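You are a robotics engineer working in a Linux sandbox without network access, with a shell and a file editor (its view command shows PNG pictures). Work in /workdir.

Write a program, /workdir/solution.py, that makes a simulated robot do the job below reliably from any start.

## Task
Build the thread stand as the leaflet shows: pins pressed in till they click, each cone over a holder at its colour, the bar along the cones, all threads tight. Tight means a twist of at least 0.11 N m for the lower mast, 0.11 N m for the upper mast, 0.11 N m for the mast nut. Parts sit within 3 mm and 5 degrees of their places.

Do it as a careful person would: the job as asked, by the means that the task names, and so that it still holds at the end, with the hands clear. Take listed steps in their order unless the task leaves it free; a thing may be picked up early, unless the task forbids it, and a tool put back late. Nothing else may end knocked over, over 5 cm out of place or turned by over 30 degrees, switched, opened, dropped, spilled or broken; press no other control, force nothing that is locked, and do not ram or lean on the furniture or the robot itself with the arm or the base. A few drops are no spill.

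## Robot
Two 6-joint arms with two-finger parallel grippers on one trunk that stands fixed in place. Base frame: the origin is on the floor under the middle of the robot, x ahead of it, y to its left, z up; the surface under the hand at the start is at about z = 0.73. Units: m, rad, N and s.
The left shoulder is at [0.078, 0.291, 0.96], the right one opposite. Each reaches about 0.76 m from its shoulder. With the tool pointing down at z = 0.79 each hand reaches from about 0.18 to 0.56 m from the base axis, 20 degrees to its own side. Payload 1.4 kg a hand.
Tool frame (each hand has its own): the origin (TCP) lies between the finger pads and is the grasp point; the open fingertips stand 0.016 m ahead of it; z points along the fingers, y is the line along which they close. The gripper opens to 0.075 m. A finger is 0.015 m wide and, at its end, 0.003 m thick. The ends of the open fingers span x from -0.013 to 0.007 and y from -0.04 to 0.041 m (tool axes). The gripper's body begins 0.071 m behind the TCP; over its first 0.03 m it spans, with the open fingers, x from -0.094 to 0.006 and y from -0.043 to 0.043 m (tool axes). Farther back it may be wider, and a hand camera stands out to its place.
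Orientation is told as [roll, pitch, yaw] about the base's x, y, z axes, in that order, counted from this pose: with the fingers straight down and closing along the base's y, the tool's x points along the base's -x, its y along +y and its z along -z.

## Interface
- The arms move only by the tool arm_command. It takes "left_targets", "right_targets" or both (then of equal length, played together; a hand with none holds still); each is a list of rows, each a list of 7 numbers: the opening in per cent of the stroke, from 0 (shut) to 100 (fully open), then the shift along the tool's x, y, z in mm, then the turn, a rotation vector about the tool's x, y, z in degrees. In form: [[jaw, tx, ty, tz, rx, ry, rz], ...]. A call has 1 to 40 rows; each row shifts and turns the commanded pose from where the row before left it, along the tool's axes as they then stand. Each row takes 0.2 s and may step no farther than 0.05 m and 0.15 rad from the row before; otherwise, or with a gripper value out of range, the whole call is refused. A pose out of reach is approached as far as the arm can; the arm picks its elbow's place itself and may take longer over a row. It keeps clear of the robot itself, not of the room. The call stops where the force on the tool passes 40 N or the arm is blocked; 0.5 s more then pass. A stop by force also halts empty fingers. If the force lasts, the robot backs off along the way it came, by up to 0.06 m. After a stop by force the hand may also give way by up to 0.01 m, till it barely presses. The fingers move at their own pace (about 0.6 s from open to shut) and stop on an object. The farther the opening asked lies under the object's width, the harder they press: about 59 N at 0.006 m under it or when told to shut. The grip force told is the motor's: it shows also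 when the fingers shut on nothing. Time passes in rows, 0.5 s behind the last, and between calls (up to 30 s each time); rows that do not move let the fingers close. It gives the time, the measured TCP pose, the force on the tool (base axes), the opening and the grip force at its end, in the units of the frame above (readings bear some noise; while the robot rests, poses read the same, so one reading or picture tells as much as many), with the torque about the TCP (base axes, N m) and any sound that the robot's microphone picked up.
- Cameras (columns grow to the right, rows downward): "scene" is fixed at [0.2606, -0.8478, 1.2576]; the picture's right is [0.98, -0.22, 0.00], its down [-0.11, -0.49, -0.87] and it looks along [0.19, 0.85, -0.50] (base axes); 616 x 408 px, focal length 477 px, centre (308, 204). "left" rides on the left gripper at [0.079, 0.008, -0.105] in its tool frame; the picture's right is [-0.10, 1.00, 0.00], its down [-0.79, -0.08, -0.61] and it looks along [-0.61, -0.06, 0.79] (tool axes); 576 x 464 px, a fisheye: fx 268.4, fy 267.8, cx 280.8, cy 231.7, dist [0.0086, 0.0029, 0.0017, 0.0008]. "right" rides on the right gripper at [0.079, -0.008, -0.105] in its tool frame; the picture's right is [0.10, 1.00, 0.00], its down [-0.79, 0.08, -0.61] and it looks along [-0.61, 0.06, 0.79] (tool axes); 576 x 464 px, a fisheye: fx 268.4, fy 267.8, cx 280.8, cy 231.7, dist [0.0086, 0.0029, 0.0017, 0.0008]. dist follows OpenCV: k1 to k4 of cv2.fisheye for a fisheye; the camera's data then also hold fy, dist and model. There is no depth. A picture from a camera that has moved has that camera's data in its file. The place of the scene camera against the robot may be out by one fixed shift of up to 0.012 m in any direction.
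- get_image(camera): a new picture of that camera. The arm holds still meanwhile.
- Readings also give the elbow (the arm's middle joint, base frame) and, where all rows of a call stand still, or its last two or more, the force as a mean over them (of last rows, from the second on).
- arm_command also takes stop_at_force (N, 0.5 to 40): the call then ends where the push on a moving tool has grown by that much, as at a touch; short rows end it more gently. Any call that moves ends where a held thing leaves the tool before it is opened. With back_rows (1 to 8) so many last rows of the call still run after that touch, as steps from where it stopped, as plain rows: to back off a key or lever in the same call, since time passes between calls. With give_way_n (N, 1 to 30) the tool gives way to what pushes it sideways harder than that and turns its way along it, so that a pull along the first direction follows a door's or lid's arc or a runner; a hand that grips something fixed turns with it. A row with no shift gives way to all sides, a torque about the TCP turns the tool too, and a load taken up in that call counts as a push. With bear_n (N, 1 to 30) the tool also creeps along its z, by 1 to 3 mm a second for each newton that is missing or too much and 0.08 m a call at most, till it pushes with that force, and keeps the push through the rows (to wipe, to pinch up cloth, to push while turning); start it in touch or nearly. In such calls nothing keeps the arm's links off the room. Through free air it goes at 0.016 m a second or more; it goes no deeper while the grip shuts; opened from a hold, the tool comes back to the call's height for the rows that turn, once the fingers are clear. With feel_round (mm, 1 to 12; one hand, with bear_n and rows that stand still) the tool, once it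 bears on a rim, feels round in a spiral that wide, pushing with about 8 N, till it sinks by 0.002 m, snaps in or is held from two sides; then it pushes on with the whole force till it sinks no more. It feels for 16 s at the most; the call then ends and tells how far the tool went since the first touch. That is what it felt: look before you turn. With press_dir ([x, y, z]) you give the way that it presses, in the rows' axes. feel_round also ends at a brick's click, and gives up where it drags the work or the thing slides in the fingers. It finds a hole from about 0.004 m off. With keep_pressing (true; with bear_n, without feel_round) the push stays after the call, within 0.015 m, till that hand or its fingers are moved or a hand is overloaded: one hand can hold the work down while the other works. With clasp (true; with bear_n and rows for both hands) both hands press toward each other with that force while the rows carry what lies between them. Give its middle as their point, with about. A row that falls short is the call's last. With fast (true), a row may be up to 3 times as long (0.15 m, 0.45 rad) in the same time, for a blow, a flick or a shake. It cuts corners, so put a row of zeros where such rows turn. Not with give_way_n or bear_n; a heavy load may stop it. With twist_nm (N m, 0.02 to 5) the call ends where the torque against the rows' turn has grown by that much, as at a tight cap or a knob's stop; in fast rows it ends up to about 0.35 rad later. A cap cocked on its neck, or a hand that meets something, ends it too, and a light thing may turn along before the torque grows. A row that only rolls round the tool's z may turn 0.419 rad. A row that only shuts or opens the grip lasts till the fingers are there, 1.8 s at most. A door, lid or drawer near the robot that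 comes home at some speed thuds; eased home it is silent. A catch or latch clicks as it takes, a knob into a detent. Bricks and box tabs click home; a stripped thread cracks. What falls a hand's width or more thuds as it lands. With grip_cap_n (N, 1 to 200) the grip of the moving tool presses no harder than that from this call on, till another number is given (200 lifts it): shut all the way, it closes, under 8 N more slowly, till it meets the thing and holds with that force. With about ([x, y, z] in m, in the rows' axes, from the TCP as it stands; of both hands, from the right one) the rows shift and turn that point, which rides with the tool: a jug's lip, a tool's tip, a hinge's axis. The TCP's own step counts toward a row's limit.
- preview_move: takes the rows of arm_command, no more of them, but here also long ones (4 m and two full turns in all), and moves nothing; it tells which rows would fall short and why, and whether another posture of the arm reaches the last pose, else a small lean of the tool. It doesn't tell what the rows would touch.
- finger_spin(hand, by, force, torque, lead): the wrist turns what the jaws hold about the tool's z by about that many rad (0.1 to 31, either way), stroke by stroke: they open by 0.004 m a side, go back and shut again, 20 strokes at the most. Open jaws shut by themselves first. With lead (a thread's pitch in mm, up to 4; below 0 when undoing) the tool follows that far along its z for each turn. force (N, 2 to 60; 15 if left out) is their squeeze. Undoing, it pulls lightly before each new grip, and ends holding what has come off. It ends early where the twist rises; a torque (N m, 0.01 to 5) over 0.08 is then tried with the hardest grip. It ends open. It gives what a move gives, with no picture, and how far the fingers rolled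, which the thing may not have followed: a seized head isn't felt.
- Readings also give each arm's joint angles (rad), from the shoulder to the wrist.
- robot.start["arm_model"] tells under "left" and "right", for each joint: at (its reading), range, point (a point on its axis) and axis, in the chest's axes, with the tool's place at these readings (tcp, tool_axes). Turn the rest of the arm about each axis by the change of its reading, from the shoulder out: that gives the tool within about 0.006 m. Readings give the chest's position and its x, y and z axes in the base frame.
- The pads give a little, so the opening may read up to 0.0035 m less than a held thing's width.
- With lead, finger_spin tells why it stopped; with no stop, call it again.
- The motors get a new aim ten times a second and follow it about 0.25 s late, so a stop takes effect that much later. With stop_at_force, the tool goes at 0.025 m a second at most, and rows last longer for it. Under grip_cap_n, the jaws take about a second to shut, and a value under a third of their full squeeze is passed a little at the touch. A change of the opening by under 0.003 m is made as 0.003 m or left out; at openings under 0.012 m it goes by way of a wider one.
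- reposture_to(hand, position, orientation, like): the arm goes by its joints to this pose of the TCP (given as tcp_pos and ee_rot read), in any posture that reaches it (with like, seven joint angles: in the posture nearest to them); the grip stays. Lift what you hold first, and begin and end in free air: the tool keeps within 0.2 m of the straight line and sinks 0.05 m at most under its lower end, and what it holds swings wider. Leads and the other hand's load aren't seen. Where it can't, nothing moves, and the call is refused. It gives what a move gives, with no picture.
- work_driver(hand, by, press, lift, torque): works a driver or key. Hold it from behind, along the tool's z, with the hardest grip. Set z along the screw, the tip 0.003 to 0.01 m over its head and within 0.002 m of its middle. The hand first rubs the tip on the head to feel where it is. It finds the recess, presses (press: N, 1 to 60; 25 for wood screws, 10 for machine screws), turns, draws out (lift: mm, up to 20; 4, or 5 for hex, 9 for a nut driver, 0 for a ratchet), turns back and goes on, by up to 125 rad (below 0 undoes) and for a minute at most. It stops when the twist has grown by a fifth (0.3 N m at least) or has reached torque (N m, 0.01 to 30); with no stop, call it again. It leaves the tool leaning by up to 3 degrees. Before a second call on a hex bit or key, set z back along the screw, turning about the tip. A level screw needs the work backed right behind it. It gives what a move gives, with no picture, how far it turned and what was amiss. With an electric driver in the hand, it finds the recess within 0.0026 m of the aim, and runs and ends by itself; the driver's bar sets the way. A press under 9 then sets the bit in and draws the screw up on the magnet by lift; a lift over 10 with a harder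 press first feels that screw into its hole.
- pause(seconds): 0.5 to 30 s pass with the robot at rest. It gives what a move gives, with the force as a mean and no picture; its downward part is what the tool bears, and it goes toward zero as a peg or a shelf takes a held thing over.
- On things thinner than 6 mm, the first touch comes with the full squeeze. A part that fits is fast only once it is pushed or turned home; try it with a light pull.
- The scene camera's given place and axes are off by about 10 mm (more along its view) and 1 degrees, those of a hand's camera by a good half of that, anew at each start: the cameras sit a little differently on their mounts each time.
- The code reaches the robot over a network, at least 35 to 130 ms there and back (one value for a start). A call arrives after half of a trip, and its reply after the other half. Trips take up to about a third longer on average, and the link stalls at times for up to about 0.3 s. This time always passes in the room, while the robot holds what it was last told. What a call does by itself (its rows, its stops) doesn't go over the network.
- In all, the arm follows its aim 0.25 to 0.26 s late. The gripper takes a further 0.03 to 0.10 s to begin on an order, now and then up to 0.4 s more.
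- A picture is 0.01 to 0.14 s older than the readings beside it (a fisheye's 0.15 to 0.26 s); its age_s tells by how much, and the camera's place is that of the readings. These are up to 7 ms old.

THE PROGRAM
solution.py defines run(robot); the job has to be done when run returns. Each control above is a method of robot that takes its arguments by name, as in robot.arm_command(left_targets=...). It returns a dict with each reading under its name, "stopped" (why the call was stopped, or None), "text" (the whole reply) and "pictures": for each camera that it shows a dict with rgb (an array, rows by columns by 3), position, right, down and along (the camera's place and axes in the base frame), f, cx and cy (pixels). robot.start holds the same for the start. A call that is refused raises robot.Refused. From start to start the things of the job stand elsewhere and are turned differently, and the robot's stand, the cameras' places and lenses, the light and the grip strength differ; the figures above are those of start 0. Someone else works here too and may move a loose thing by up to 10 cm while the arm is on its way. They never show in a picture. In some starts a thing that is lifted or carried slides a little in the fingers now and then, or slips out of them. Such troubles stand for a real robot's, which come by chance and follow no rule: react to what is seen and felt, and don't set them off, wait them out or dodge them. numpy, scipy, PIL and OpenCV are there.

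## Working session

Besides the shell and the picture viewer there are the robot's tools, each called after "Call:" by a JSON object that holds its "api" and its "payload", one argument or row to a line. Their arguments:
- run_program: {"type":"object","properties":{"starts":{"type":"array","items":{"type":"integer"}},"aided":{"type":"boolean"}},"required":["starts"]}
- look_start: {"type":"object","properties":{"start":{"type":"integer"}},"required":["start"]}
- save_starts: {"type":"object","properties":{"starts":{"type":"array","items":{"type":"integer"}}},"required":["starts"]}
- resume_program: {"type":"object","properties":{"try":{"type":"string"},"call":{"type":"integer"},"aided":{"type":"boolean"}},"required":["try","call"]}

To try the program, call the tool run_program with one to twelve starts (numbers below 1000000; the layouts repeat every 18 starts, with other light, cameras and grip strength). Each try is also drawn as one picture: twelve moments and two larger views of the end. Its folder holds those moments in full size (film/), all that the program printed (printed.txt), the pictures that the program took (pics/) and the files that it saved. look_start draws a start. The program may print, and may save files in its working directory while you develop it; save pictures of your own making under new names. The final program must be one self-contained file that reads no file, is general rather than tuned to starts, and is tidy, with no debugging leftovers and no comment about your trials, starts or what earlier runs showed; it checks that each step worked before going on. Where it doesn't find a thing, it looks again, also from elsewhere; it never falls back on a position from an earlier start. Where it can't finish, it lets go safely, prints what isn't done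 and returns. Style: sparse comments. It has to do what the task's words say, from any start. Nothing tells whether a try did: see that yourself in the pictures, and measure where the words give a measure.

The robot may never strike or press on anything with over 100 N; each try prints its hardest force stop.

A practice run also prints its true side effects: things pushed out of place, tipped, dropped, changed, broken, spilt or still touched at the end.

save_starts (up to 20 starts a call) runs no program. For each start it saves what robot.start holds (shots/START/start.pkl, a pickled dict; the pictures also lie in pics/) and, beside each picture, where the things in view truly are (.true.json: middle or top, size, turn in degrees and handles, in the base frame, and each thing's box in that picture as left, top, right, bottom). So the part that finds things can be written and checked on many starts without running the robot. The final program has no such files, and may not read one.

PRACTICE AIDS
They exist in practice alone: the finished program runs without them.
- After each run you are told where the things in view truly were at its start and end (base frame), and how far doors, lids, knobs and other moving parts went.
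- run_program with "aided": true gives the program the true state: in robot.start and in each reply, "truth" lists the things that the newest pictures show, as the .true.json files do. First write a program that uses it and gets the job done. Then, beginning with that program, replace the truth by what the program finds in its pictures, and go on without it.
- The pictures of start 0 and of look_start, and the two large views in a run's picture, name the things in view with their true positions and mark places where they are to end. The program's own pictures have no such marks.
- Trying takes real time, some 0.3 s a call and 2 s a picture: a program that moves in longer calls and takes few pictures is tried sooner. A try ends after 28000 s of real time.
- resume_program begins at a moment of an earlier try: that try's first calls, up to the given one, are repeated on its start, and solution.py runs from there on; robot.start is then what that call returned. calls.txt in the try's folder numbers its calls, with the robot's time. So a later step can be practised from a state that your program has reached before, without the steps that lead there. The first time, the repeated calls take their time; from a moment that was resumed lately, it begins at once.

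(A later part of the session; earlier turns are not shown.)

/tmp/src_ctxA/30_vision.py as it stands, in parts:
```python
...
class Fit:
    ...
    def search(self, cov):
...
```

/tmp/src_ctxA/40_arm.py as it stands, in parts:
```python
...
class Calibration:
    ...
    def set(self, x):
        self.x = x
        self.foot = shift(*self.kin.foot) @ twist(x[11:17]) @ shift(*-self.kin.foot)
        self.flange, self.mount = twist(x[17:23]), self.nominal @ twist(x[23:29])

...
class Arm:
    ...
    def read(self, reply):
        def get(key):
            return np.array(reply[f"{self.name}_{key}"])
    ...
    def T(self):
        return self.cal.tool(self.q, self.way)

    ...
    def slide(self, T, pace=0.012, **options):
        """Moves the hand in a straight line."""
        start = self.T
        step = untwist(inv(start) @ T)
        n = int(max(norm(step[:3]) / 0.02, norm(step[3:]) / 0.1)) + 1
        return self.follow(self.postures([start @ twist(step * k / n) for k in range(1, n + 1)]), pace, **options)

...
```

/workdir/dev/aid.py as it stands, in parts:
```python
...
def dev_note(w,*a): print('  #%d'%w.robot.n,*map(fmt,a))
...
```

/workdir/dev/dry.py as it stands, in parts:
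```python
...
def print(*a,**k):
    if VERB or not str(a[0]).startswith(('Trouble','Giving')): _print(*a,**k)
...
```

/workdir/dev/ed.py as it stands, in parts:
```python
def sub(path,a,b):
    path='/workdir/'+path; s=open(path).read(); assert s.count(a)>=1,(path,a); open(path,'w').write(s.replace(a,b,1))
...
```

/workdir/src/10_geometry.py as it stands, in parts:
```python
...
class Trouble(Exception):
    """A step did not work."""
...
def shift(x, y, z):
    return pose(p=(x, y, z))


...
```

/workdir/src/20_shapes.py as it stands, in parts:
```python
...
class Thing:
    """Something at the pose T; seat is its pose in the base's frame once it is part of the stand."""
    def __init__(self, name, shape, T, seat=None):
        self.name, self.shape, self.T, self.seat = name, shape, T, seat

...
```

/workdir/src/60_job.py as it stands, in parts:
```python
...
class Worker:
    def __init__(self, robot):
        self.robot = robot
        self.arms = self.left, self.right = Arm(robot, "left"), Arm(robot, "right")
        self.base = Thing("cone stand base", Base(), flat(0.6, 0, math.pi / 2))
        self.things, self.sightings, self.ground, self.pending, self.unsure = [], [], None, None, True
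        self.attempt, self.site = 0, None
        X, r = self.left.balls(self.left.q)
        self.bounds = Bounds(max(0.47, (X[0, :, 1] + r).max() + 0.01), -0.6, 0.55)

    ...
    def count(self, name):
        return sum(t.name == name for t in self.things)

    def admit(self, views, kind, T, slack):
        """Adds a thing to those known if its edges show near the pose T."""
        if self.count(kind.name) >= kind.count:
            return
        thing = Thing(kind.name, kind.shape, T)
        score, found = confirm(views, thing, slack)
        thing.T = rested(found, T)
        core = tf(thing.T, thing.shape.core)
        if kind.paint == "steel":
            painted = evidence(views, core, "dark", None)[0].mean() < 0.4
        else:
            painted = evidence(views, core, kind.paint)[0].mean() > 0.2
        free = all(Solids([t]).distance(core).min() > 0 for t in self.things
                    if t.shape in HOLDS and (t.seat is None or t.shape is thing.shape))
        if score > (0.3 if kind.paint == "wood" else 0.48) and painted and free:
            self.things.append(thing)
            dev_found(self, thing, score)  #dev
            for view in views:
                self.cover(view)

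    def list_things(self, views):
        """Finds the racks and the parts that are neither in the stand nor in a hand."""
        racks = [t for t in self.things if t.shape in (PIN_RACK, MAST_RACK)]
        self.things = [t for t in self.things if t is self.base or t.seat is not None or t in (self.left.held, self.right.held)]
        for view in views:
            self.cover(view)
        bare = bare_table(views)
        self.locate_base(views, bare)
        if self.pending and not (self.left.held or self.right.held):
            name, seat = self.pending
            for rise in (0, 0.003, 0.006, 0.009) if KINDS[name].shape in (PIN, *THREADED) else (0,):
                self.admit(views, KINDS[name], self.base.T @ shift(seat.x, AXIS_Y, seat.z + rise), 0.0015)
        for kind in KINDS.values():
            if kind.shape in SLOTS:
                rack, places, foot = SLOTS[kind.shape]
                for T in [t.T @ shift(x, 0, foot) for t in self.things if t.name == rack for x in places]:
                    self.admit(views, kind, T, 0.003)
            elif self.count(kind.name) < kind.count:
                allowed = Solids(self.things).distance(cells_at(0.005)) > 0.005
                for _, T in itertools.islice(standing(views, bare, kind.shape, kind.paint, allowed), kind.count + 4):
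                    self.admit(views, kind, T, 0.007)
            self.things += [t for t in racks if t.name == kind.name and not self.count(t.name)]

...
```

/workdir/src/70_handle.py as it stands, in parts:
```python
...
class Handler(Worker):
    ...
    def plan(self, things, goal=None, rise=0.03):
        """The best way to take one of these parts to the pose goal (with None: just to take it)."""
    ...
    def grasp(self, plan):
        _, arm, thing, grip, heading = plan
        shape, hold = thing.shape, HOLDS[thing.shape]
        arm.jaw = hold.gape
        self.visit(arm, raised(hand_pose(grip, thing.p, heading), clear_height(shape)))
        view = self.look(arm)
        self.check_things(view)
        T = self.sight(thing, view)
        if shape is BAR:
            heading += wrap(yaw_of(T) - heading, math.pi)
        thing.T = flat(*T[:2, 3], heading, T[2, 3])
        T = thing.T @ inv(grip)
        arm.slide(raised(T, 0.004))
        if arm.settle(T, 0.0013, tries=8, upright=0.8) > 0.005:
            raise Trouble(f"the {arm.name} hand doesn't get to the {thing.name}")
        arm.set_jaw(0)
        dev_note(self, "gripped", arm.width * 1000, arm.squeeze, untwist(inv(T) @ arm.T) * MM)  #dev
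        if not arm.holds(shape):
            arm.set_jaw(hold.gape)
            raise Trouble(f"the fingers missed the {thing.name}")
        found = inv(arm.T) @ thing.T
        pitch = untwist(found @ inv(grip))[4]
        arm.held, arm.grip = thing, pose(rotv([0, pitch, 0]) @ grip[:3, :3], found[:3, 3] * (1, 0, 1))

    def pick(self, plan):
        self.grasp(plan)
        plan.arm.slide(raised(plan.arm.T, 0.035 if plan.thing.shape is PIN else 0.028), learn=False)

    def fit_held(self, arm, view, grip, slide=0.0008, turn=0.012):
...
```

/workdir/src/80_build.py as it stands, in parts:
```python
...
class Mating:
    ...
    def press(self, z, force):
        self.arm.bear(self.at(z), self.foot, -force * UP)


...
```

```bash
cd /workdir; ls runs/036_start125 | head -40; cut -c1-230 runs/036_start125/out.txt | head -90
```

```text
bearings.ck
calls.txt
drawn.ck
film
film.png
lag.pk
log.txt
o
out.txt
pics
printed.txt
s0.ck
s1.ck
s10.ck
s11.ck
s12.ck
s13.ck
s14.ck
s15.ck
s2.ck
s3.ck
s4.ck
s5.ck
s6.ck
s7.ck
s8.ck
s9.ck
solution.py
  #20 base l0.45/0.35 l0.78/0.40 l0.81/0.44 l0.71/0.45 r0.54/0.41 r0.89/0.45 r0.85/0.44 r0.79/0.44
  #46 misfits [1.24 0.46 1.17 0.39 0.51 1.62 1.25 0.5  1.06 0.89 2.58 1.8  0.6  0.4  0.28 0.36 0.71 0.38]
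  #64 base found 0.85 [ 0.99  1.16 -0.04 -0.03 -0.06 -0.04]
    brown thr 0.82 [ 510. -418.  730.] 9;    blue thre 0.84 [ 396. -316.  730.] 7;    black thr 0.78 [ 591. -310.  730.] 11;    red threa 0.81 [ 403. -476.  730.] 8;    thread gu 0.79 [443. -78. 730.] 12;    pin block 0.47 [446. 2

MARK bearings t=0 checkpoint bearings call 64 real 61 cpu 22
  #64 site [array([ 0.56, -0.09]), array([ 0.43, -0.09])] [np.float64(0.5421863916664273), np.float64(0.43157046899758394)] (array([0.32, 0.  , 0.73]), 1.5707963267948966) ['mast nut', 'blue thread cone', 'black thread cone', 'con
  #64 aside blue thread cone 1.62 1 (array([ 0.4 , -0.35,  0.73]), 0.0, 'right')
  #66 sight blue thread cone [-0.64 -0.05  0.67 -0.04 -0.09  0.  ] score 0.73 n 171 share 1.00 ([0.394, -0.309], 0.73, -55.0, 0)
  #70 gripped 46.10 57.40 [ 0.09 -0.57 -0.03  0.1   0.05 -0.09]
  #73 held -1.9 0.7 blue thread cone [-0.22  0.08  0.78  0.01 -0.03  0.  ] score 0.53 n 143 share 0.82 ([0.396, -0.341], 0.757, -60.0, 1)
  #78 sight blue thread cone [ 0.22 -0.15  1.2  -0.09 -0.11  0.  ] score 0.73 n 173 share 1.00 ([0.397, -0.344], 0.73, -61.0, 0)
  #78 aside black thread cone 1.62 1 (array([ 0.57, -0.35,  0.73]), 0.0, 'right')
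  #80 sight black thread cone [-0.63 -0.11  0.62 -0.08 -0.11  0.  ] score 0.67 n 173 share 1.00 ([0.589, -0.299], 0.73, 112.0, 0)
  #83 gripped 45.50 57.10 [-0.74  0.13 -0.06 -0.05 -0.04  0.13]
  #86 held -4.1 0.0 black thread cone [ 1.05 -0.71  0.19 -0.2  -0.47  0.  ] score 0.50 n 148 share 0.85 ([0.572, -0.339], 0.752, 107.0, 1)
  #91 sight black thread cone [ 0.22 -0.28  1.28 -0.1  -0.1   0.  ] score 0.69 n 174 share 1.00 ([0.572, -0.339], 0.73, 107.0, 0)
  #91 aside cone holder 1.57 1 (array([0.38, 0.15, 0.73]), 0.0, 'left')
  #94 sight cone holder [ 0.51  0.61 -0.35  0.06  0.01  0.01] score 0.48 n 87 share 1.00 ([0.343, 0.144], 0.73, 63.0, 0)
  #99 gripped 40.60 57.30 [-0.39 -0.55 -0.33 -0.04 -0.08  0.23]
  #102 held -2.6 0.5 cone holder [ 0.46 -0.02  0.58 -0.01  0.02  0.  ] score 0.44 n 73 share 0.84 ([0.362, 0.157], 0.759, 66.0, 0)
  #107 sight cone holder [ 1.03 -0.51 -0.01  0.01  0.01 -0.01] score 0.52 n 87 share 1.00 ([0.362, 0.157], 0.73, 66.0, 0)
  #107 aside cone holder 1.61 1 (array([0.53, 0.23, 0.73]), 0.0, 'left')
  #109 sight cone holder [ 1.3  -0.58 -0.14  0.02 -0.    0.  ] score 0.34 n 88 share 1.00 ([0.332, 0.045], 0.73, 104.0, 0)
  #112 gripped 40.60 56.70 [-0.37 -0.57  0.31 -0.06 -0.05  0.11]
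  #115 held -2.8 -0.0 cone holder [ 0.18 -0.16  0.1  -0.01  0.16  0.  ] score 0.63 n 71 share 0.82 ([0.513, 0.23], 0.762, 137.0, 1)
  #120 sight cone holder [ 0.69 -0.33 -0.08  0.02  0.02 -0.  ] score 0.55 n 81 share 0.93 ([0.509, 0.234], 0.73, 137.0, 0)
  #120 aside mast nut 1.56 1 (array([ 0.48, -0.32,  0.73]), 0.0, 'right')
  #123 sight mast nut [-2.29 -1.72 -0.01 -0.    0.02  0.01] score 0.64 n 55 share 1.00 
  #126 gripped 26.70 56.60 [-0.36  0.72 -0.4  -0.11 -0.    0.04]
  #129 held 2.0 2.6 mast nut [ 0.13 -0.02  0.43  0.   -0.09  0.  ] score 0.21 n 30 share 0.55 
  #134 sight mast nut [ 3.26  0.58  0.82  0.01 -0.1   0.  ] score 0.55 n 55 share 1.00 
  #136 sight thread guide bar [-1.84  2.98 -0.05  0.07  0.01  0.16] score 0.73 n 188 share 0.89 ([0.434, -0.07], 0.73, -96.0, 0)
  #139 gripped 16.80 57.50 [-0.75 -0.03  0.13  0.12  0.27 -0.09]
  #142 held -5.7 0.9 thread guide bar [-0.62 -0.17  0.98 -0.01 -0.25 -0.09] score 0.78 n 120 share 0.75 ([0.311, 0.004], 0.754, -89.0, 1)
  #147 sight thread guide bar [ 1.18  0.32  0.86  0.   -0.16  0.16] score 0.88 n 141 share 0.88 ([0.313, 0.007], 0.73, -89.0, 0)
  #149 sight cone stand base [ 0.75 -2.1  -0.02 -0.08  0.09  0.09] score 0.87 n 231 share 0.73 ([0.548, -0.019], 0.73, -88.0, 0)
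  #158 pull 9.9 [ 0.5  -5.81  0.  ] 5.53 [ 6.5 14.9 -5.7] 0.01
  #159 pull 10.8 [  1.46 -11.85   0.  ] 5.60 [ 2.8 13.7 -4.6] 0.01
  #160 pull 11.3 [  3.29 -22.5    0.  ] 5.80 [ 4.4 13.9 -6. ] 0.01
  #161 pull 11.6 [  3.64 -34.32   0.  ] 5.84 [ 4.4 13.6 -5.1] 0.01
  #162 pull 11.8 [  3.59 -47.25   0.  ] 5.90 [ 5.4 13.7 -4.7] 0.01
  #163 pull 12.3 [  1.81 -56.15   0.  ] 5.73 [ 6.9 13.4 -5.8] 0.01
  #166 sight cone stand base [-5.7   2.04  1.01  0.02  0.16 -0.74] score 0.88 n 242 share 0.77 ([0.551, -0.069], 0.73, -88.0, 0)
  #168 sight cone stand base [-1.73 -1.16  0.11 -0.08  0.02  0.12] score 0.89 n 257 share 0.81 ([0.551, -0.069], 0.73, -88.0, 0)
  #173 pull 9.5 [-10.35  -0.77   0.  ] 2.68 [19.8  6.4 -7.6] 0.01
  #174 pull 10.2 [-18.37  -1.28   0.  ] 2.43 [14.   2.6 -4.6] 0.01
  #175 pull 10.8 [-26.9   -1.95   0.  ] 2.38 [13.2  1.7 -5.2] 0.01
  #176 pull 11.2 [-38.32  -2.33   0.  ] 2.50 [14.2  1.  -4.9] 0.01
  #177 pull 11.5 [-49.6  -3.2   0. ] 2.55 [13.5  2.2 -6.4] 0.01
  #178 pull 11.7 [-62.74  -4.28   0.  ] 2.78 [ 18.    5.3 -10.3] 0.01
  #179 pull 11.6 [-78.48  -5.94   0.  ] 2.63 [14.8  3.2  0.2] 0.01
  #180 pull 11.2 [-97.74  -6.52   0.  ] 2.95 [15.2  5.  -5.6] 0.01
  #181 pull 11.2 [-113.04   -8.18    0.  ] 2.46 [13.5  1.8 -5.6] 0.01
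  #182 pull 11.5 [-124.28   -8.52    0.  ] 2.73 [14.4  2.4 -8.4] 0.01
  #185 sight cone stand base [-1.88  8.37  0.58 -0.    0.14  3.34] score 0.90 n 281 share 0.89 ([0.436, -0.079], 0.73, -85.0, 0)

MARK drawn t=0 checkpoint drawn call 185 real 150 cpu 32
  #207 misfits [1.04 0.36 1.57 0.33 0.61 1.68 1.46 0.67 1.33 1.29 2.09 1.76 0.36 0.62 0.37 0.41 0.72 0.34 0.92 0.3  0.16 1.17 0.12 0.46 0.26 0.21 0.81 0.33]
  #225 base found 0.82 [-0.27  1.45 -1.3   0.01 -0.01  0.01]
    brown thr 0.82 [ 510. -419.  730.] 9;    blue thre 0.85 [ 398. -351.  730.] 7;    black thr 0.81 [ 574. -351.  730.] 12;    red threa 0.80 [ 402. -476.  730.] 7;    thread gu 0.80 [321.   2. 730.] 9;    pin block 0.46 [446. 22
  #237 base found 0.85 [-0.33 -0.02 -0.83  0.03  0.05 -0.03]
    brown thr 0.83 [ 510. -419.  730.] 9;    blue thre 0.85 [ 399. -352.  730.] 8;    black thr 0.81 [ 573. -350.  730.] 10;    red threa 0.86 [ 402. -476.  730.] 7;    thread gu 0.80 [321.   2. 730.] 9;    pin block 0.46 [446. 22
  #251 base found 0.88 [ 0.83 -0.16 -0.59  0.02 -0.01  0.03]
    brown thr 0.84 [ 510. -418.  730.] 9;    blue thre 0.85 [ 398. -351.  730.] 7;    black thr 0.81 [ 573. -350.  730.] 11;    red threa 0.86 [ 402. -476.  730.] 7;    thread gu 0.79 [321.   2. 730.] 9;    pin block 0.46 [445. 22

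MARK s0 spool pin t=0 checkpoint s0 call 251 real 230 cpu 66
  #251 plan 1.65 ('right', 'spool pin', 0.6200000000000001, np.float64(0.8570912971584138))
  #253 sight spool pin [ 0.34  0.61 -0.13 -0.01  0.03  0.01] score 0.48 n 56 share 0.80 ([0.444, 0.163], 0.736, 8.0, 0)
  #259 gripped 6.40 57.10 [-0.34 -0.44  1.57  0.29 -0.46  0.18]
  #262 held -5.6 -15.6 spool pin [-0.27  0.1  -0.37  0.03  0.08 -0.  ] score 0.91 n 32 share 0.48 ([0.452, -0.222], 0.772, -29.0, 1)
  #262 sight cone stand base [ 0.4  -1.7   0.81  0.03  0.04  0.07] score 0.90 n 246 share 0.78 ([0.436, -0.079], 0.73, -85.0, 0)
  #268 peck 0 [0. 0.] [-1.  0.] -3.75 3.60
  #269 press 9 [-1.38 -0.23 10.99] [1.2 0.5 5.8]
  #270 press 12 [-2.13 -0.42  8.61] [ 2.1  0.4 11.2]
  #271 press 14 [-3.23 -1.06  3.66] [ 2.9 -0.1 11.6]
  #274 left 0.90 [-0.14  0.77  0.07 -0.01  0.03 -0.02] spool pin [-0.02 -1.21  0.42 -0.1  -0.02  0.17] score 0.74 n 60 share 0.86 ([0.454, -0.223], 0.737, -29.0, 1)

MARK s1 spool pin t=0 checkpoint s1 call 274 real 249 cpu 67
  #274 plan 1.69 ('left', 'spool pin', 0.6200000000000001, np.float64(-0.2520101816867156))
  #277 sight spool pin [-2.91  2.1  -0.25  0.03  0.01 -0.04] score 0.70 n 58 share 0.83 ([0.436, 0.204], 0.736, 8.0, 0)
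  #281 gripped 6.40 56.80 [ 0.44  0.06 -0.02  0.18  0.2  -0.02]
  #284 held -6.3 -7.0 spool pin [ 0.62 -0.13  0.27 -0.02 -0.22 -0.  ] score 0.70 n 32 share 0.48 ([0.449, -0.143], 0.775, -27.0, 0)
  #284 sight cone stand base [ 1.25 -1.45 -0.57 -0.13 -0.03 -0.06] score 0.71 n 194 share 0.70 ([0.436, -0.079], 0.73, -85.0, 0)
  #292 peck 0 [0. 0.] [-1.94  1.46] -3.96 2.80
  #293 press 9 [-1.03  3.4  11.06] [ 2.6 -3.8  8.2]
  #294 press 12 [-0.96  4.75  5.24] [-5.   5.3  9.6]
  #297 left 0.73 [-0.27  0.1  -0.04  0.04  0.03  0.01] spool pin [ 0.73 -1.03  0.14 -0.08 -0.09  0.03] score 0.67 n 56 share 0.80 ([0.447, -0.143], 0.737, -27.0, 0)

MARK s2 spool pin t=0 checkpoint s2 call 297 real 264 cpu 68
```

View /workdir/runs/036_start125/film.png

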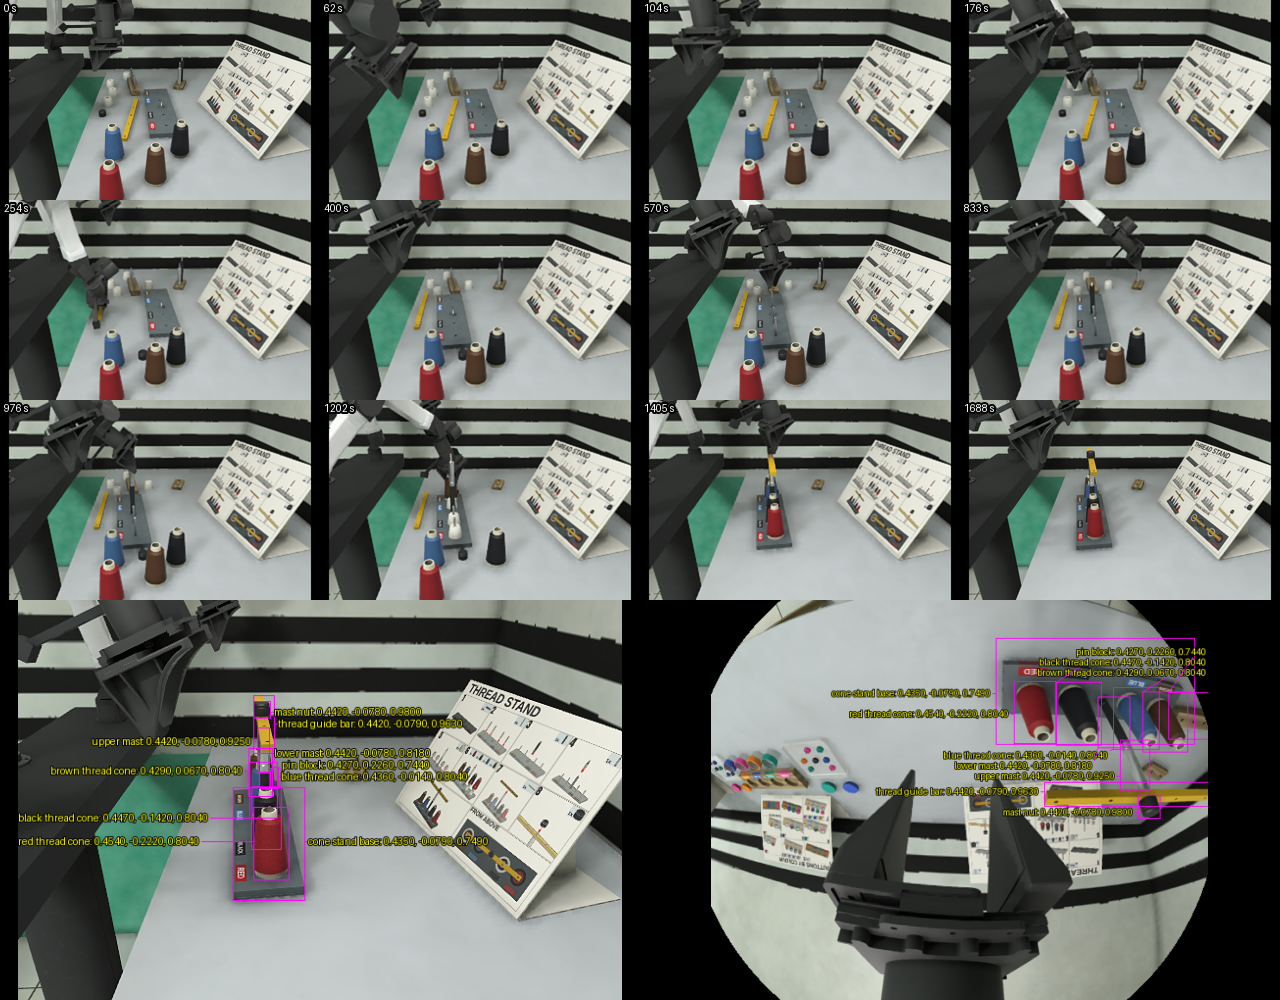

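```bash
cd /workdir; cat > dev/rep.py <<'E'
"""short report of runs: python3 dev/rep.py 036"""
import sys,glob,re,collections
for d in sorted(sum((glob.glob(f'/workdir/runs/{a}*') for a in sys.argv[1:]),[])):
    L=open(d+'/out.txt').read().split('\n'); stage='-'; pecks=collections.OrderedDict(); out=[]; low=[]; left=[]; turns=[]; press=[]
    for l in L:
        if l.startswith('MARK'): stage=l.split()[1]
        if ' peck ' in l: pecks[stage]=pecks.get(stage,0)+1
        if l.startswith(('Trouble','Giving','Not fit','The hands')) or l.startswith('# '): out.append(stage+' '+l[:170])
        m=re.search(r"missing (\[.*\])",l)
        if m and m.group(1)!='[]': out.append(stage+' missing '+m.group(1)[:100])
        m=re.search(r"#(\d+) (sight|held|left|side|again) .*?([a-z]+) \[[^\]]*\] score ([\d.]+)",l)
        if m and float(m.group(4))<(.36 if m.group(2)!='held' else .3): low.append('%s:%s-%s%s'%(m.group(1),m.group(2),m.group(3),m.group(4)[1:]))
        m=re.search(r"stroke ([-\d.]+) ([\d.]+) False",l)
        if m: turns.append(stage+':'+m.group(2))
        m=re.search(r" press (\d+)",l)
        if m and int(m.group(1))>14: press.append(stage+':'+m.group(1))
    print(d.split('/')[-1],'pecks',{k:v for k,v in pecks.items() if v>1},'aside',sum(' aside ' in l for l in L),'stops',*turns,'press',*press)
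    if low: print('   low',*low)
    for o in out[:14]: print('   ',o)
E
python3 dev/rep.py 036; grep -n "missing" runs/036_start125/out.txt | cut -c250-1100
```

```text
036_start115 pecks {'s14': 2} aside 2 stops s4:3.04 s4:3.08 s5:3.01 s5:3.04 s15:6.06 s15:6.07 press s3:16
   low 668:held-nut.29
    - missing ['spool pin']
    - missing ['spool pin']
    drawn missing ['spool pin']
    drawn missing ['spool pin']
036_start125 pecks {'s3': 2, 's14': 2, 's15': 2} aside 5 stops s4:3.01 s4:3.01 s5:3.01 s5:3.02 s15:6.08 s15:6.09 press
   low 109:sight-holder.34 129:held-nut.21
    drawn missing ['spool pin']
    drawn missing ['spool pin']
    drawn missing ['spool pin']
    s3 Trouble: the spool pin isn't in sight.
  peg board 0.46 [684. 243. 730.] 9999;    lower mas 0.80 [694. 272. 746.] 19;    upper mas 0.61 [674. 216. 746.] 19;    spool pin 0.66 [453. 155. 736.] 12;    spool pin 0.76 [449. 199. 736.] 14;    spool pin 0.57 [443. 242. 736.] 15;    spool pin 0.51 [438. 286. 736.] 16;    cone hold 0.70 [408. 370. 730.] 16;    cone hold 0.70 [353. 138. 730.] 11;    cone hold 0.72 [333. 250. 730.] 13;    cone hold 0.71 [340.  39. 730.] 10;    mast nut 0.78 [328. -52. 730.] 9999;  #64 missing []
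  peg board 0.42 [683. 243. 730.] 9999;    lower mas 0.84 [694. 272. 746.] 20;    upper mas 0.55 [674. 215. 746.] 19;    spool pin 0.74 [453. 156. 736.] 11;    spool pin 0.62 [447. 199. 736.] 12;    spool pin 0.53 [442. 243. 736.] 13;    cone hold 0.68 [408. 371. 730.] 16;    cone hold 0.73 [333. 250. 730.] 13;    cone hold 0.68 [521. 224. 730.] 10;    cone hold 0.70 [373. 150. 730.] 13;    mast nut 0.78 [ 479. -324.  730.] 9999;  #225 missing ['spool pin']
  peg board 0.44 [683. 245. 730.] 9999;    lower mas 0.78 [688. 272. 746.] 15;    upper mas 0.52 [672. 217. 746.] 16;    spool pin 0.67 [453. 155. 736.] 12;    spool pin 0.56 [449. 199. 736.] 14;    cone hold 0.70 [408. 370. 730.] 16;    cone hold 0.71 [521. 224. 730.] 10;    cone hold 0.73 [333. 250. 730.] 13;    cone hold 0.70 [373. 150. 730.] 13;    mast nut 0.80 [ 479. -324.  730.] 9999;  #237 missing ['spool pin']
  peg board 0.43 [683. 245. 730.] 9999;    lower mas 0.82 [693. 273. 746.] 18;    upper mas 0.53 [673. 217. 746.] 17;    spool pin 0.68 [454. 155. 736.] 13;    spool pin 0.61 [449. 199. 736.] 14;    spool pin 0.54 [436. 286. 736.] 14;    cone hold 0.73 [373. 149. 730.] 14;    cone hold 0.64 [408. 370. 730.] 16;    cone hold 0.70 [521. 225. 730.] 9;    cone hold 0.72 [333. 250. 730.] 13;    mast nut 0.79 [ 478. -324.  730.] 9999;  #251 missing ['spool pin']
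   peg board 0.43 [683. 243. 730.] 9999;    lower mas 0.82 [692. 272. 746.] 19;    upper mas 0.58 [674. 216. 746.] 18;    spool pin 0.57 [440. 240. 736.] 12;    cone hold 0.69 [408. 371. 730.] 16;    cone hold 0.73 [333. 250. 730.] 13;    cone hold 0.68 [521. 223. 730.] 10;    cone hold 0.72 [372. 151. 730.] 12;    mast nut 0.78 [ 479. -324.  730.] 9;  #339 missing []
```

```bash
cd /workdir; python3 - <<'E'
exec(open('dev/ed.py').read())
sub('src/60_job.py','''    def admit(self, views, kind, T, slack):
        """Adds a thing to those known if its edges show near the pose T."""
        if self.count(kind.name) >= kind.count:
            return
        thing = Thing(kind.name, kind.shape, T)
''','''    def admit(self, views, kind, T, slack, slot=None):
        """Adds a thing to those known if its edges show near the pose T; fainter ones do where it is expected."""
        if self.count(kind.name) >= kind.count:
            return
        thing = Thing(kind.name, kind.shape, T)
        thing.slot, expected = slot, kind.paint == "wood" or slot and slot not in self.emptied
''')
sub('src/60_job.py','''        if score > (0.3 if kind.paint == "wood" else 0.48) and painted and free:
''','''        if slot: dev_note(self, "slot", kind.name, slot, slot in self.emptied, score)  #dev
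        if score > (0.3 if expected else 0.48) and painted and free:
''')
sub('src/60_job.py','''                for T in [t.T @ shift(x, 0, foot) for t in self.things if t.name == rack for x in places]:
                    self.admit(views, kind, T, 0.003)
''','''                for T, x in itertools.product([t.T for t in self.things if t.name == rack], places):
                    self.admit(views, kind, T @ shift(x, 0, foot), 0.003, (rack, x))
''')
sub('src/60_job.py','self.attempt, self.site = 0, None','self.attempt, self.site, self.emptied = 0, None, set()')
sub('src/20_shapes.py','self.name, self.shape, self.T, self.seat = name, shape, T, seat','self.name, self.shape, self.T, self.seat, self.slot = name, shape, T, seat, None')
sub('src/70_handle.py','''        self.grasp(plan)
        plan.arm.slide(''','''        self.grasp(plan)
        self.emptied.add(plan.thing.slot)
        plan.arm.slide(''')
sub('src/70_handle.py','''            raise Trouble(f"the fingers missed the {thing.name}")''','''            raise Trouble(f"the fingers missed the {thing.name}")''')
E
python3 dev/build.py aid.py
```

```text
(no output)
```

Call:
{"api": "run_program", "payload": {
  "starts": [126,127,128,129,130,131],
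  "aided": true
}}

```text
start 126: the program ran to its end; ended at 1511 s after 749 calls; force stops 0; side effects: none; picture: runs/037_start126/film.png
truly, at the start (base frame, m): cone stand base middle [0.63, -0.038, 0.749], turned 85.0 degrees; cone holder middle [0.468, 0.385, 0.748], turned 102.0 degrees; brown thread cone middle [0.496, -0.423, 0.785], turned -168.0 degrees; cone holder middle [0.334, 0.197, 0.748], turned -62.0 degrees; blue thread cone middle [0.327, -0.35, 0.785], turned 153.0 degrees; cone holder middle [0.296, 0.125, 0.748], turned -77.0 degrees; black thread cone middle [0.56, -0.321, 0.785], turned -21.0 degrees; cone holder middle [0.342, -0.003, 0.748], turned -175.0 degrees; red thread cone middle [0.393, -0.447, 0.785], turned 16.0 degrees; thread guide bar middle [0.432, -0.061, 0.736], turned -84.0 degrees; spool pin middle [0.47, 0.312, 0.776], turned -14.0 degrees; spool pin middle [0.46, 0.269, 0.776], turned -14.0 degrees; spool pin middle [0.449, 0.227, 0.776], turned -14.0 degrees; spool pin middle [0.439, 0.184, 0.776], turned -14.0 degrees; lower mast middle [0.551, 0.269, 0.807], turned 25.0 degrees; upper mast middle [0.576, 0.215, 0.804], turned 25.0 degrees
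truly, at the end (base frame, m): cone stand base middle [0.443, -0.075, 0.749], turned 88.0 degrees; brown thread cone middle [0.431, -0.219, 0.804], turned -126.0 degrees; blue thread cone middle [0.434, -0.138, 0.804], turned -129.0 degrees; black thread cone middle [0.439, -0.01, 0.804], turned 33.0 degrees; red thread cone middle [0.441, 0.07, 0.804], turned 94.0 degrees; thread guide bar middle [0.435, -0.075, 0.963], turned -93.0 degrees; lower mast middle [0.436, -0.074, 0.818], turned -15.0 degrees; upper mast middle [0.436, -0.074, 0.925], turned -10.0 degrees; mast nut middle [0.436, -0.074, 0.98], turned -172.0 degrees; pin block middle [0.45, 0.245, 0.744], turned -104.0 degrees; peg board middle [0.557, 0.244, 0.744], turned -66.0 degrees
Trouble: the red thread cone has been moved.
The thread stand is built.

start 127: the program ran to its end; ended at 1541 s after 737 calls; force stops 0; side effects: none; picture: runs/037_start127/film.png
truly, at the start (base frame, m): cone stand base middle [0.573, -0.108, 0.749], turned -111.0 degrees; cone holder middle [0.427, 0.403, 0.748], turned -145.0 degrees; brown thread cone middle [0.496, -0.491, 0.785], turned 34.0 degrees; cone holder middle [0.352, 0.305, 0.748], turned 179.0 degrees; blue thread cone middle [0.336, -0.23, 0.785], turned -135.0 degrees; cone holder middle [0.386, 0.181, 0.748], turned -84.0 degrees; black thread cone middle [0.43, -0.385, 0.785], turned 168.0 degrees; cone holder middle [0.366, 0.099, 0.748], turned 7.0 degrees; red thread cone middle [0.331, -0.43, 0.785], turned -6.0 degrees; thread guide bar middle [0.415, -0.163, 0.736], turned -87.0 degrees; spool pin middle [0.465, 0.307, 0.776], turned -5.0 degrees; spool pin middle [0.461, 0.263, 0.776], turned -5.0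 degrees; spool pin middle [0.457, 0.219, 0.776], turned -5.0 degrees; spool pin middle [0.453, 0.175, 0.776], turned -5.0 degrees; lower mast middle [0.667, 0.216, 0.807], turned 14.0 degrees; upper mast middle [0.681, 0.157, 0.804], turned 14.0 degrees
truly, at the end (base frame, m): cone stand base middle [0.442, -0.073, 0.749], turned -117.0 degrees; brown thread cone middle [0.514, 0.053, 0.804], turned 110.0 degrees; blue thread cone middle [0.477, -0.02, 0.804], turned -180.0 degrees; black thread cone middle [0.418, -0.133, 0.804], turned -142.0 degrees; red thread cone middle [0.384, -0.205, 0.804], turned 36.0 degrees; thread guide bar middle [0.447, -0.076, 0.963], turned -75.0 degrees; lower mast middle [0.448, -0.076, 0.818], turned -22.0 degrees; upper mast middle [0.448, -0.076, 0.925], turned -17.0 degrees; mast nut middle [0.448, -0.076, 0.98], turned -131.0 degrees; pin block middle [0.455, 0.242, 0.744], turned -97.0 degrees
Trouble: the right hand has no free way.
The thread stand is built.

start 128: the program ran to its end; ended at 1526 s after 732 calls; force stops 0; side effects: none; picture: runs/037_start128/film.png
truly, at the start (base frame, m): cone stand base middle [0.583, -0.115, 0.749], turned 97.0 degrees; cone holder middle [0.364, 0.329, 0.748], turned 73.0 degrees; brown thread cone middle [0.568, -0.435, 0.785], turned -45.0 degrees; cone holder middle [0.382, 0.165, 0.748], turned -92.0 degrees; blue thread cone middle [0.336, -0.373, 0.785], turned 105.0 degrees; cone holder middle [0.405, 0.091, 0.748], turned -89.0 degrees; black thread cone middle [0.428, -0.357, 0.785], turned -80.0 degrees; cone holder middle [0.309, 0.08, 0.748], turned 174.0 degrees; red thread cone middle [0.43, -0.547, 0.785], turned 55.0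 degrees; thread guide bar middle [0.44, -0.135, 0.736], turned -87.0 degrees; spool pin middle [0.452, 0.296, 0.776], turned 8.0 degrees; spool pin middle [0.458, 0.252, 0.776], turned 8.0 degrees; spool pin middle [0.464, 0.208, 0.776], turned 8.0 degrees; spool pin middle [0.47, 0.165, 0.776], turned 8.0 degrees; lower mast middle [0.622, 0.238, 0.807], turned 1.0 degrees; upper mast middle [0.623, 0.178, 0.804], turned 1.0 degrees
truly, at the end (base frame, m): cone stand base middle [0.431, -0.086, 0.749], turned 93.0 degrees; brown thread cone middle [0.434, -0.231, 0.804], turned -13.0 degrees; blue thread cone middle [0.429, -0.151, 0.804], turned -158.0 degrees; black thread cone middle [0.421, -0.023, 0.804], turned -19.0 degrees; red thread cone middle [0.415, 0.057, 0.804], turned 133.0 degrees; thread guide bar middle [0.424, -0.087, 0.963], turned -87.0 degrees; lower mast middle [0.425, -0.086, 0.818], turned -37.0 degrees; upper mast middle [0.425, -0.086, 0.925], turned -28.0 degrees; mast nut middle [0.425, -0.086, 0.98], turned 120.0 degrees; pin block middle [0.458, 0.228, 0.744], turned -83.0 degrees; peg board middle [0.614, 0.21, 0.744], turned -89.0 degrees
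Trouble: the brown thread cone has been moved.
The thread stand is built.

start 129: the program ran to its end; ended at 1595 s after 811 calls; force stops 0; side effects: none; picture: runs/037_start129/film.png
truly, at the start (base frame, m): cone stand base middle [0.567, -0.02, 0.749], turned -85.0 degrees; cone holder middle [0.399, 0.48, 0.748], turned -141.0 degrees; brown thread cone middle [0.56, -0.33, 0.785], turned 0.0 degrees; cone holder middle [0.334, 0.381, 0.748], turned 118.0 degrees; blue thread cone middle [0.337, -0.26, 0.785], turned 119.0 degrees; cone holder middle [0.325, 0.203, 0.748], turned -94.0 degrees; black thread cone middle [0.482, -0.276, 0.785], turned -84.0 degrees; cone holder middle [0.343, 0.081, 0.748], turned 145.0 degrees; red thread cone middle [0.376, -0.365, 0.785], turned -7.0 degrees; thread guide bar middle [0.432, 0.005, 0.736], turned -81.0 degrees; spool pin middle [0.425, 0.353, 0.776], turned -1.0 degrees; spool pin middle [0.424, 0.309, 0.776], turned -1.0 degrees; spool pin middle [0.423, 0.265, 0.776], turned -1.0 degrees; spool pin middle [0.422, 0.221, 0.776], turned -1.0 degrees; lower mast middle [0.565, 0.296, 0.807], turned 5.0 degrees; upper mast middle [0.57, 0.237, 0.804], turned 5.0 degrees
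truly, at the end (base frame, m): cone stand base middle [0.435, -0.022, 0.749], turned -75.0 degrees; cone holder middle [0.53, 0.449, 0.749], turned 86.0 degrees; brown thread cone middle [0.56, -0.33, 0.785], turned 0.0 degrees; cone holder middle [0.423, 0.043, 0.767], turned 18.0 degrees; blue thread cone middle [0.337, -0.26, 0.785], turned 119.0 degrees; cone holder middle [0.479, -0.161, 0.767], turned -137.0 degrees; black thread cone middle [0.482, -0.276, 0.785], turned -84.0 degrees; cone holder middle [0.458, -0.084, 0.767], turned -141.0 degrees; red thread cone middle [0.376, -0.365, 0.785], turned -7.0 degrees; thread guide bar middle [0.312, 0.0, 0.736], turned -90.0 degrees; spool pin middle [0.403, 0.12, 0.777], turned -36.0 degrees; spool pin middle [0.423, 0.043, 0.777], turned -38.0 degrees; spool pin middle [0.479, -0.161, 0.777], turned -41.0 degrees; spool pin middle [0.458, -0.084, 0.777], turned -32.0 degrees; lower mast middle [0.441, -0.02, 0.818], turned -33.0 degrees; upper mast middle [0.441, -0.02, 0.925], turned -26.0 degrees
Trouble: the cone holder has been moved.
Trouble: the cone holder slipped out of the left hand.
Trouble: the cone holder isn't in sight.
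Trouble: the cone holder isn't in sight.
Trouble: the cone holder isn't in sight.
Trouble: the cone holder isn't in sight.
Trouble: the cone holder isn't in sight.
Trouble: the cone holder isn't in sight.
Giving up: trying again didn't help.
Not fitted: cone holder, brown thread cone, blue thread cone, black thread cone, red thread cone, thread guide bar, mast nut.

start 130: the program ran to its end; ended at 1697 s after 849 calls; force stops 0; side effects: none; picture: runs/037_start130/film.png
truly, at the start (base frame, m): cone stand base middle [0.636, -0.1, 0.749], turned 73.0 degrees; cone holder middle [0.472, 0.358, 0.748], turned -87.0 degrees; brown thread cone middle [0.67, -0.438, 0.785], turned 124.0 degrees; cone holder middle [0.396, 0.235, 0.748], turned -87.0 degrees; blue thread cone middle [0.398, -0.308, 0.785], turned 36.0 degrees; cone holder middle [0.394, 0.062, 0.748], turned 10.0 degrees; black thread cone middle [0.54, -0.393, 0.785], turned -98.0 degrees; cone holder middle [0.379, -0.142, 0.748], turned 155.0 degrees; red thread cone middle [0.381, -0.417, 0.785], turned -107.0 degrees; thread guide bar middle [0.482, -0.136, 0.736], turned -85.0 degrees; spool pin middle [0.475, 0.221, 0.776], turned 4.0 degrees; spool pin middle [0.478, 0.177, 0.776], turned 4.0 degrees; spool pin middle [0.481, 0.133, 0.776], turned 4.0 degrees; spool pin middle [0.483, 0.089, 0.776], turned 4.0 degrees; lower mast middle [0.641, 0.284, 0.807], turned 16.0 degrees; upper mast middle [0.658, 0.226, 0.804], turned 16.0 degrees
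truly, at the end (base frame, m): cone stand base middle [0.563, -0.023, 0.749], turned 71.0 degrees; brown thread cone middle [0.51, -0.157, 0.804], turned 155.0 degrees; cone holder middle [0.535, -0.082, 0.767], turned -105.0 degrees; blue thread cone middle [0.536, -0.081, 0.804], turned 93.0 degrees; black thread cone middle [0.576, 0.04, 0.804], turned -81.0 degrees; cone holder middle [0.509, -0.158, 0.767], turned 147.0 degrees; red thread cone middle [0.604, 0.116, 0.804], turned -50.0 degrees; thread guide bar middle [0.557, -0.02, 0.963], turned -108.0 degrees; spool pin middle [0.536, -0.082, 0.777], turned -17.0 degrees; spool pin middle [0.509, -0.158, 0.777], turned -21.0 degrees; lower mast middle [0.557, -0.02, 0.818], turned -14.0 degrees; upper mast middle [0.557, -0.02, 0.925], turned -4.0 degrees; mast nut middle [0.557, -0.02, 0.98], turned 53.0 degrees; pin block middle [0.477, 0.154, 0.744], turned -85.0 degrees; peg board middle [0.642, 0.256, 0.744], turned -73.0 degrees
Trouble: the cone holder has been moved.
The thread stand is built.

start 131: the program ran to its end; ended at 1778 s after 992 calls; force stops 0; side effects: none; picture: runs/037_start131/film.png
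truly, at the start (base frame, m): cone stand base middle [0.697, 0.01, 0.749], turned 80.0 degrees; cone holder middle [0.531, 0.475, 0.748], turned 3.0 degrees; brown thread cone middle [0.686, -0.323, 0.785], turned -114.0 degrees; cone holder middle [0.453, 0.385, 0.748], turned -88.0 degrees; blue thread cone middle [0.424, -0.221, 0.785], turned -15.0 degrees; cone holder middle [0.447, 0.247, 0.748], turned -95.0 degrees; black thread cone middle [0.604, -0.275, 0.785], turned -90.0 degrees; cone holder middle [0.411, 0.041, 0.748], turned -84.0 degrees; red thread cone middle [0.527, -0.441, 0.785], turned 166.0 degrees; thread guide bar middle [0.496, -0.087, 0.736], turned -87.0 degrees; spool pin middle [0.534, 0.366, 0.776], turned 2.0 degrees; spool pin middle [0.536, 0.322, 0.776], turned 2.0 degrees; spool pin middle [0.537, 0.278, 0.776], turned 2.0 degrees; spool pin middle [0.539, 0.234, 0.776], turned 2.0 degrees; lower mast middle [0.652, 0.324, 0.807], turned 27.0 degrees; upper mast middle [0.68, 0.271, 0.804], turned 27.0 degrees
truly, at the end (base frame, m): cone stand base middle [0.497, -0.014, 0.749], turned 77.0 degrees; brown thread cone middle [0.686, -0.323, 0.785], turned -114.0 degrees; blue thread cone middle [0.595, -0.123, 0.754], turned 170.0 degrees; cone holder middle [0.476, -0.076, 0.767], turned -90.0 degrees; black thread cone middle [0.505, 0.052, 0.804], turned -85.0 degrees; cone holder middle [0.459, -0.154, 0.767], turned -108.0 degrees; red thread cone middle [0.522, 0.13, 0.804], turned -134.0 degrees; thread guide bar middle [0.407, 0.12, 0.736], turned -99.0 degrees; spool pin middle [0.459, -0.154, 0.777], turned -43.0 degrees; spool pin middle [0.476, -0.076, 0.777], turned -33.0 degrees; lower mast middle [0.491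, -0.012, 0.818], turned -9.0 degrees; upper mast middle [0.491, -0.012, 0.925], turned -5.0 degrees; mast nut middle [0.474, 0.301, 0.741], turned -67.0 degrees; pin block middle [0.528, 0.299, 0.744], turned -87.0 degrees; peg board middle [0.661, 0.297, 0.744], turned -61.0 degrees
Trouble: the cone stand base isn't where it was.
Trouble: the cone stand base isn't where it was.
Trouble: the cone stand base isn't where it was.
Trouble: the blue thread cone slipped out of the right hand.
Trouble: the blue thread cone isn't in sight.
Trouble: the blue thread cone isn't in sight.
Trouble: the blue thread cone isn't in sight.
Trouble: the blue thread cone isn't in sight.
Trouble: the blue thread cone isn't in sight.
Giving up: trying again didn't help.
Not fitted: blue thread cone, brown thread cone, thread guide bar, mast nut.
```

```bash
cd /workdir; python3 dev/rep.py 037; grep -A60 "MARK s14" runs/037_start127/out.txt | cut -c1-260 | grep -v "^    [a-z]" | head -60
```

```text
037_start126 pecks {'s2': 2, 's15': 4} aside 1 stops s4:3.01 s4:3.01 s5:3.06 s5:3.06 s15:6.07 s15:6.09 press
    s10 Trouble: the red thread cone has been moved.
037_start127 pecks {'s14': 2, 's15': 2} aside 2 stops s4:3.02 s4:3.04 s5:3.03 s5:3.05 s15:6.07 s15:6.08 press
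   low 633:held-nut.24
    s7 Trouble: the right hand has no free way.
037_start128 pecks {'s4': 2, 's14': 2, 's15': 2} aside 1 stops s4:3.01 s4:3.01 s5:3.05 s5:3.06 s15:6.08 s15:6.08 press
    s13 Trouble: the brown thread cone has been moved.
037_start129 pecks {'s1': 2, 's5': 2} aside 2 stops s4:3.02 s4:3.03 s5:3.00 s5:3.04 press
    s0 # 201 heard: snap | stopped in row 4 (left hand): the arm was blocked; the commanded pose is now the measured one
    s8 Trouble: the cone holder has been moved.
    s8 # 478 stopped in row 7 (left hand): the held thing left the tool; the commanded pose is now the measured one
    s8 Trouble: the cone holder slipped out of the left hand.
    s8 missing ['cone holder']
    s8 missing ['cone holder']
    s8 missing ['cone holder']
    s9 Trouble: the cone holder isn't in sight.
    s9 missing ['cone holder']
    s9 missing ['cone holder']
    s9 missing ['cone holder']
    s9 Trouble: the cone holder isn't in sight.
    s9 missing ['cone holder']
    s9 missing ['cone holder']
037_start130 pecks {'s0': 2, 's14': 2} aside 2 stops s4:3.03 s4:3.05 s5:3.04 s5:3.06 s15:6.07 s15:6.09 press
    bearings Trouble: the cone holder has been moved.
037_start131 pecks {'s3': 3} aside 5 stops s4:3.02 s4:3.03 s5:3.02 s5:3.04 press
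   low 120:sight-nut.33 472:sight-holder.35 596:sight-base.25 624:sight-base.28 659:sight-base.22 694:sight-base.31
    s11 Trouble: the cone stand base isn't where it was.
    s11 Trouble: the cone stand base isn't where it was.
    s11 Trouble: the cone stand base isn't where it was.
    s12 # 713 heard: thud | stopped in row 10 (right hand): the held thing left the tool; the commanded pose is now the measured one
    s12 # 713 heard: thud | stopped in row 10 (right hand): the held thing left the tool; the commanded pose is now the measured one
    s12 Trouble: the blue thread cone slipped out of the right hand.
    s12 missing ['blue thread cone']
    s12 missing ['blue thread cone']
    s12 missing ['blue thread cone']
    s12 Trouble: the blue thread cone isn't in sight.
    s12 missing ['blue thread cone']
    s12 missing ['blue thread cone']
    s12 missing ['blue thread cone']
    s12 Trouble: the blue thread cone isn't in sight.
MARK s14 thread guide bar t=0 checkpoint s14 call 596 real 768 cpu 74
  #596 plan 1.45 ('right', 'thread guide bar', 0.3500000000000001, 1.5772101139038488)
  #598 sight thread guide bar [-0.87  2.75  0.74  0.09 -0.09 -0.02] score 0.79 n 184 share 0.88 ([0.329, 0.079], 0.73, -90.0, 0)
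  #602 gripped 16.80 56.40 [-0.13 -0.62  1.07  0.05 -0.28  0.48]
  #605 held -2.8 0.4 thread guide bar [ 0.06 -0.14  0.55 -0.   -0.15  0.15] score 0.84 n 99 share 0.63 ([0.418, -0.058], 0.997, -116.0, 0)
  #605 sight cone stand base [-0.6  -0.99  0.26  0.07  0.05 -0.08] score 0.58 n 210 share 0.98 ([0.442, -0.073], 0.73, -117.0, 0)
  #614 peck 0 [0. 0.] [ 1.66 -1.36] -0.40 4.30
  #619 peck 1 [-0.5  0. ] [-2.66  0.51] -5.92 2.60
  #621 down [-1.67 -1.83 -0.03] [-4.4 -1.3 -0.7]
  #624 left 0.79 [ 0.34 -0.69  0.21 -0.01  0.07 -0.45] thread guide bar [ 0.92 -1.67  0.16 -0.06  0.09 -0.51] score 0.68 n 181 share 0.86 ([0.447, -0.076], 0.957, -117.0, 0)

MARK s15 mast nut t=0 checkpoint s15 call 624 real 802 cpu 75
  #624 plan 1.52 ('right', 'mast nut', 0.4999999999999999, np.float64(-0.11263593011129823))
  #626 sight mast nut [-4.15  0.82 -0.81  0.01  0.09  0.01] score 0.51 n 55 share 1.00 ([0.6, -0.361], 0.73, -140.0, 0)
  #630 gripped 26.70 56.00 [ 0.94 -0.41  1.06 -0.13 -0.67 -0.29]
  #633 held 1.1 2.7 mast nut [ 0.01 -0.03  0.16 -0.    0.01 -0.  ] score 0.24 n 30 share 0.55 ([0.454, -0.077], 0.996, -105.0, 1)
  #636 side mast nut [ 1.26 -0.46  3.5  -0.08 -0.19  0.06] score 0.97 n 8 share 0.14 ([0.454, -0.077], 0.996, -105.0, 1)
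  #636 again mast nut [ 0.38 -0.14  2.91 -0.   -0.12 -0.  ] score 0.47 n 28 share 0.51 ([0.454, -0.077], 0.996, -105.0, 1)
  #636 sight cone stand base [-0.52 -1.92 -0.12  0.01 -0.11  0.1 ] score 0.55 n 261 share 0.69 ([0.442, -0.073], 0.73, -117.0, 0)
  #644 peck 0 [0. 0.] [ 0.57 -0.01] -2.59 4.20
  #650 peck 1 [-1.5  0. ] [-1.47  0.17] -3.30 4.60
  #651 on thread 5.08
  #652 stroke 1.10 0.17 True [ 0.06 -0.01  0.12] [-4.7 -5.2 -2.3] [ 1.47  0.41 -1.76]
  #657 stroke 2.19 0.52 True [-0.19 -0.06  0.06] [-5.1 -5.3  0.5] [ 3.54 -1.33 -1.54]
  #722 stroke 1.81 6.07 False [ 0.04  0.12 -0.16] [5.2 3.7 3.9] [ 4.31 -0.74 -7.11]
  #729 stroke 0.08 6.08 False [-0.08 -0.17 -0.27] [-3.3 -0.9 -0.4] [ 0.96 -2.19 -8.53]
  #734 left 0.56 [ 2.26 -0.4  -0.11  0.   -0.    0.  ] mast nut [ 2.21 -2.33 -0.33  0.03 -0.08  0.06] score 0.52 n 51 share 0.93 ([0.448, -0.076], 0.969, -131.0, 0)
The thread stand is built.
```

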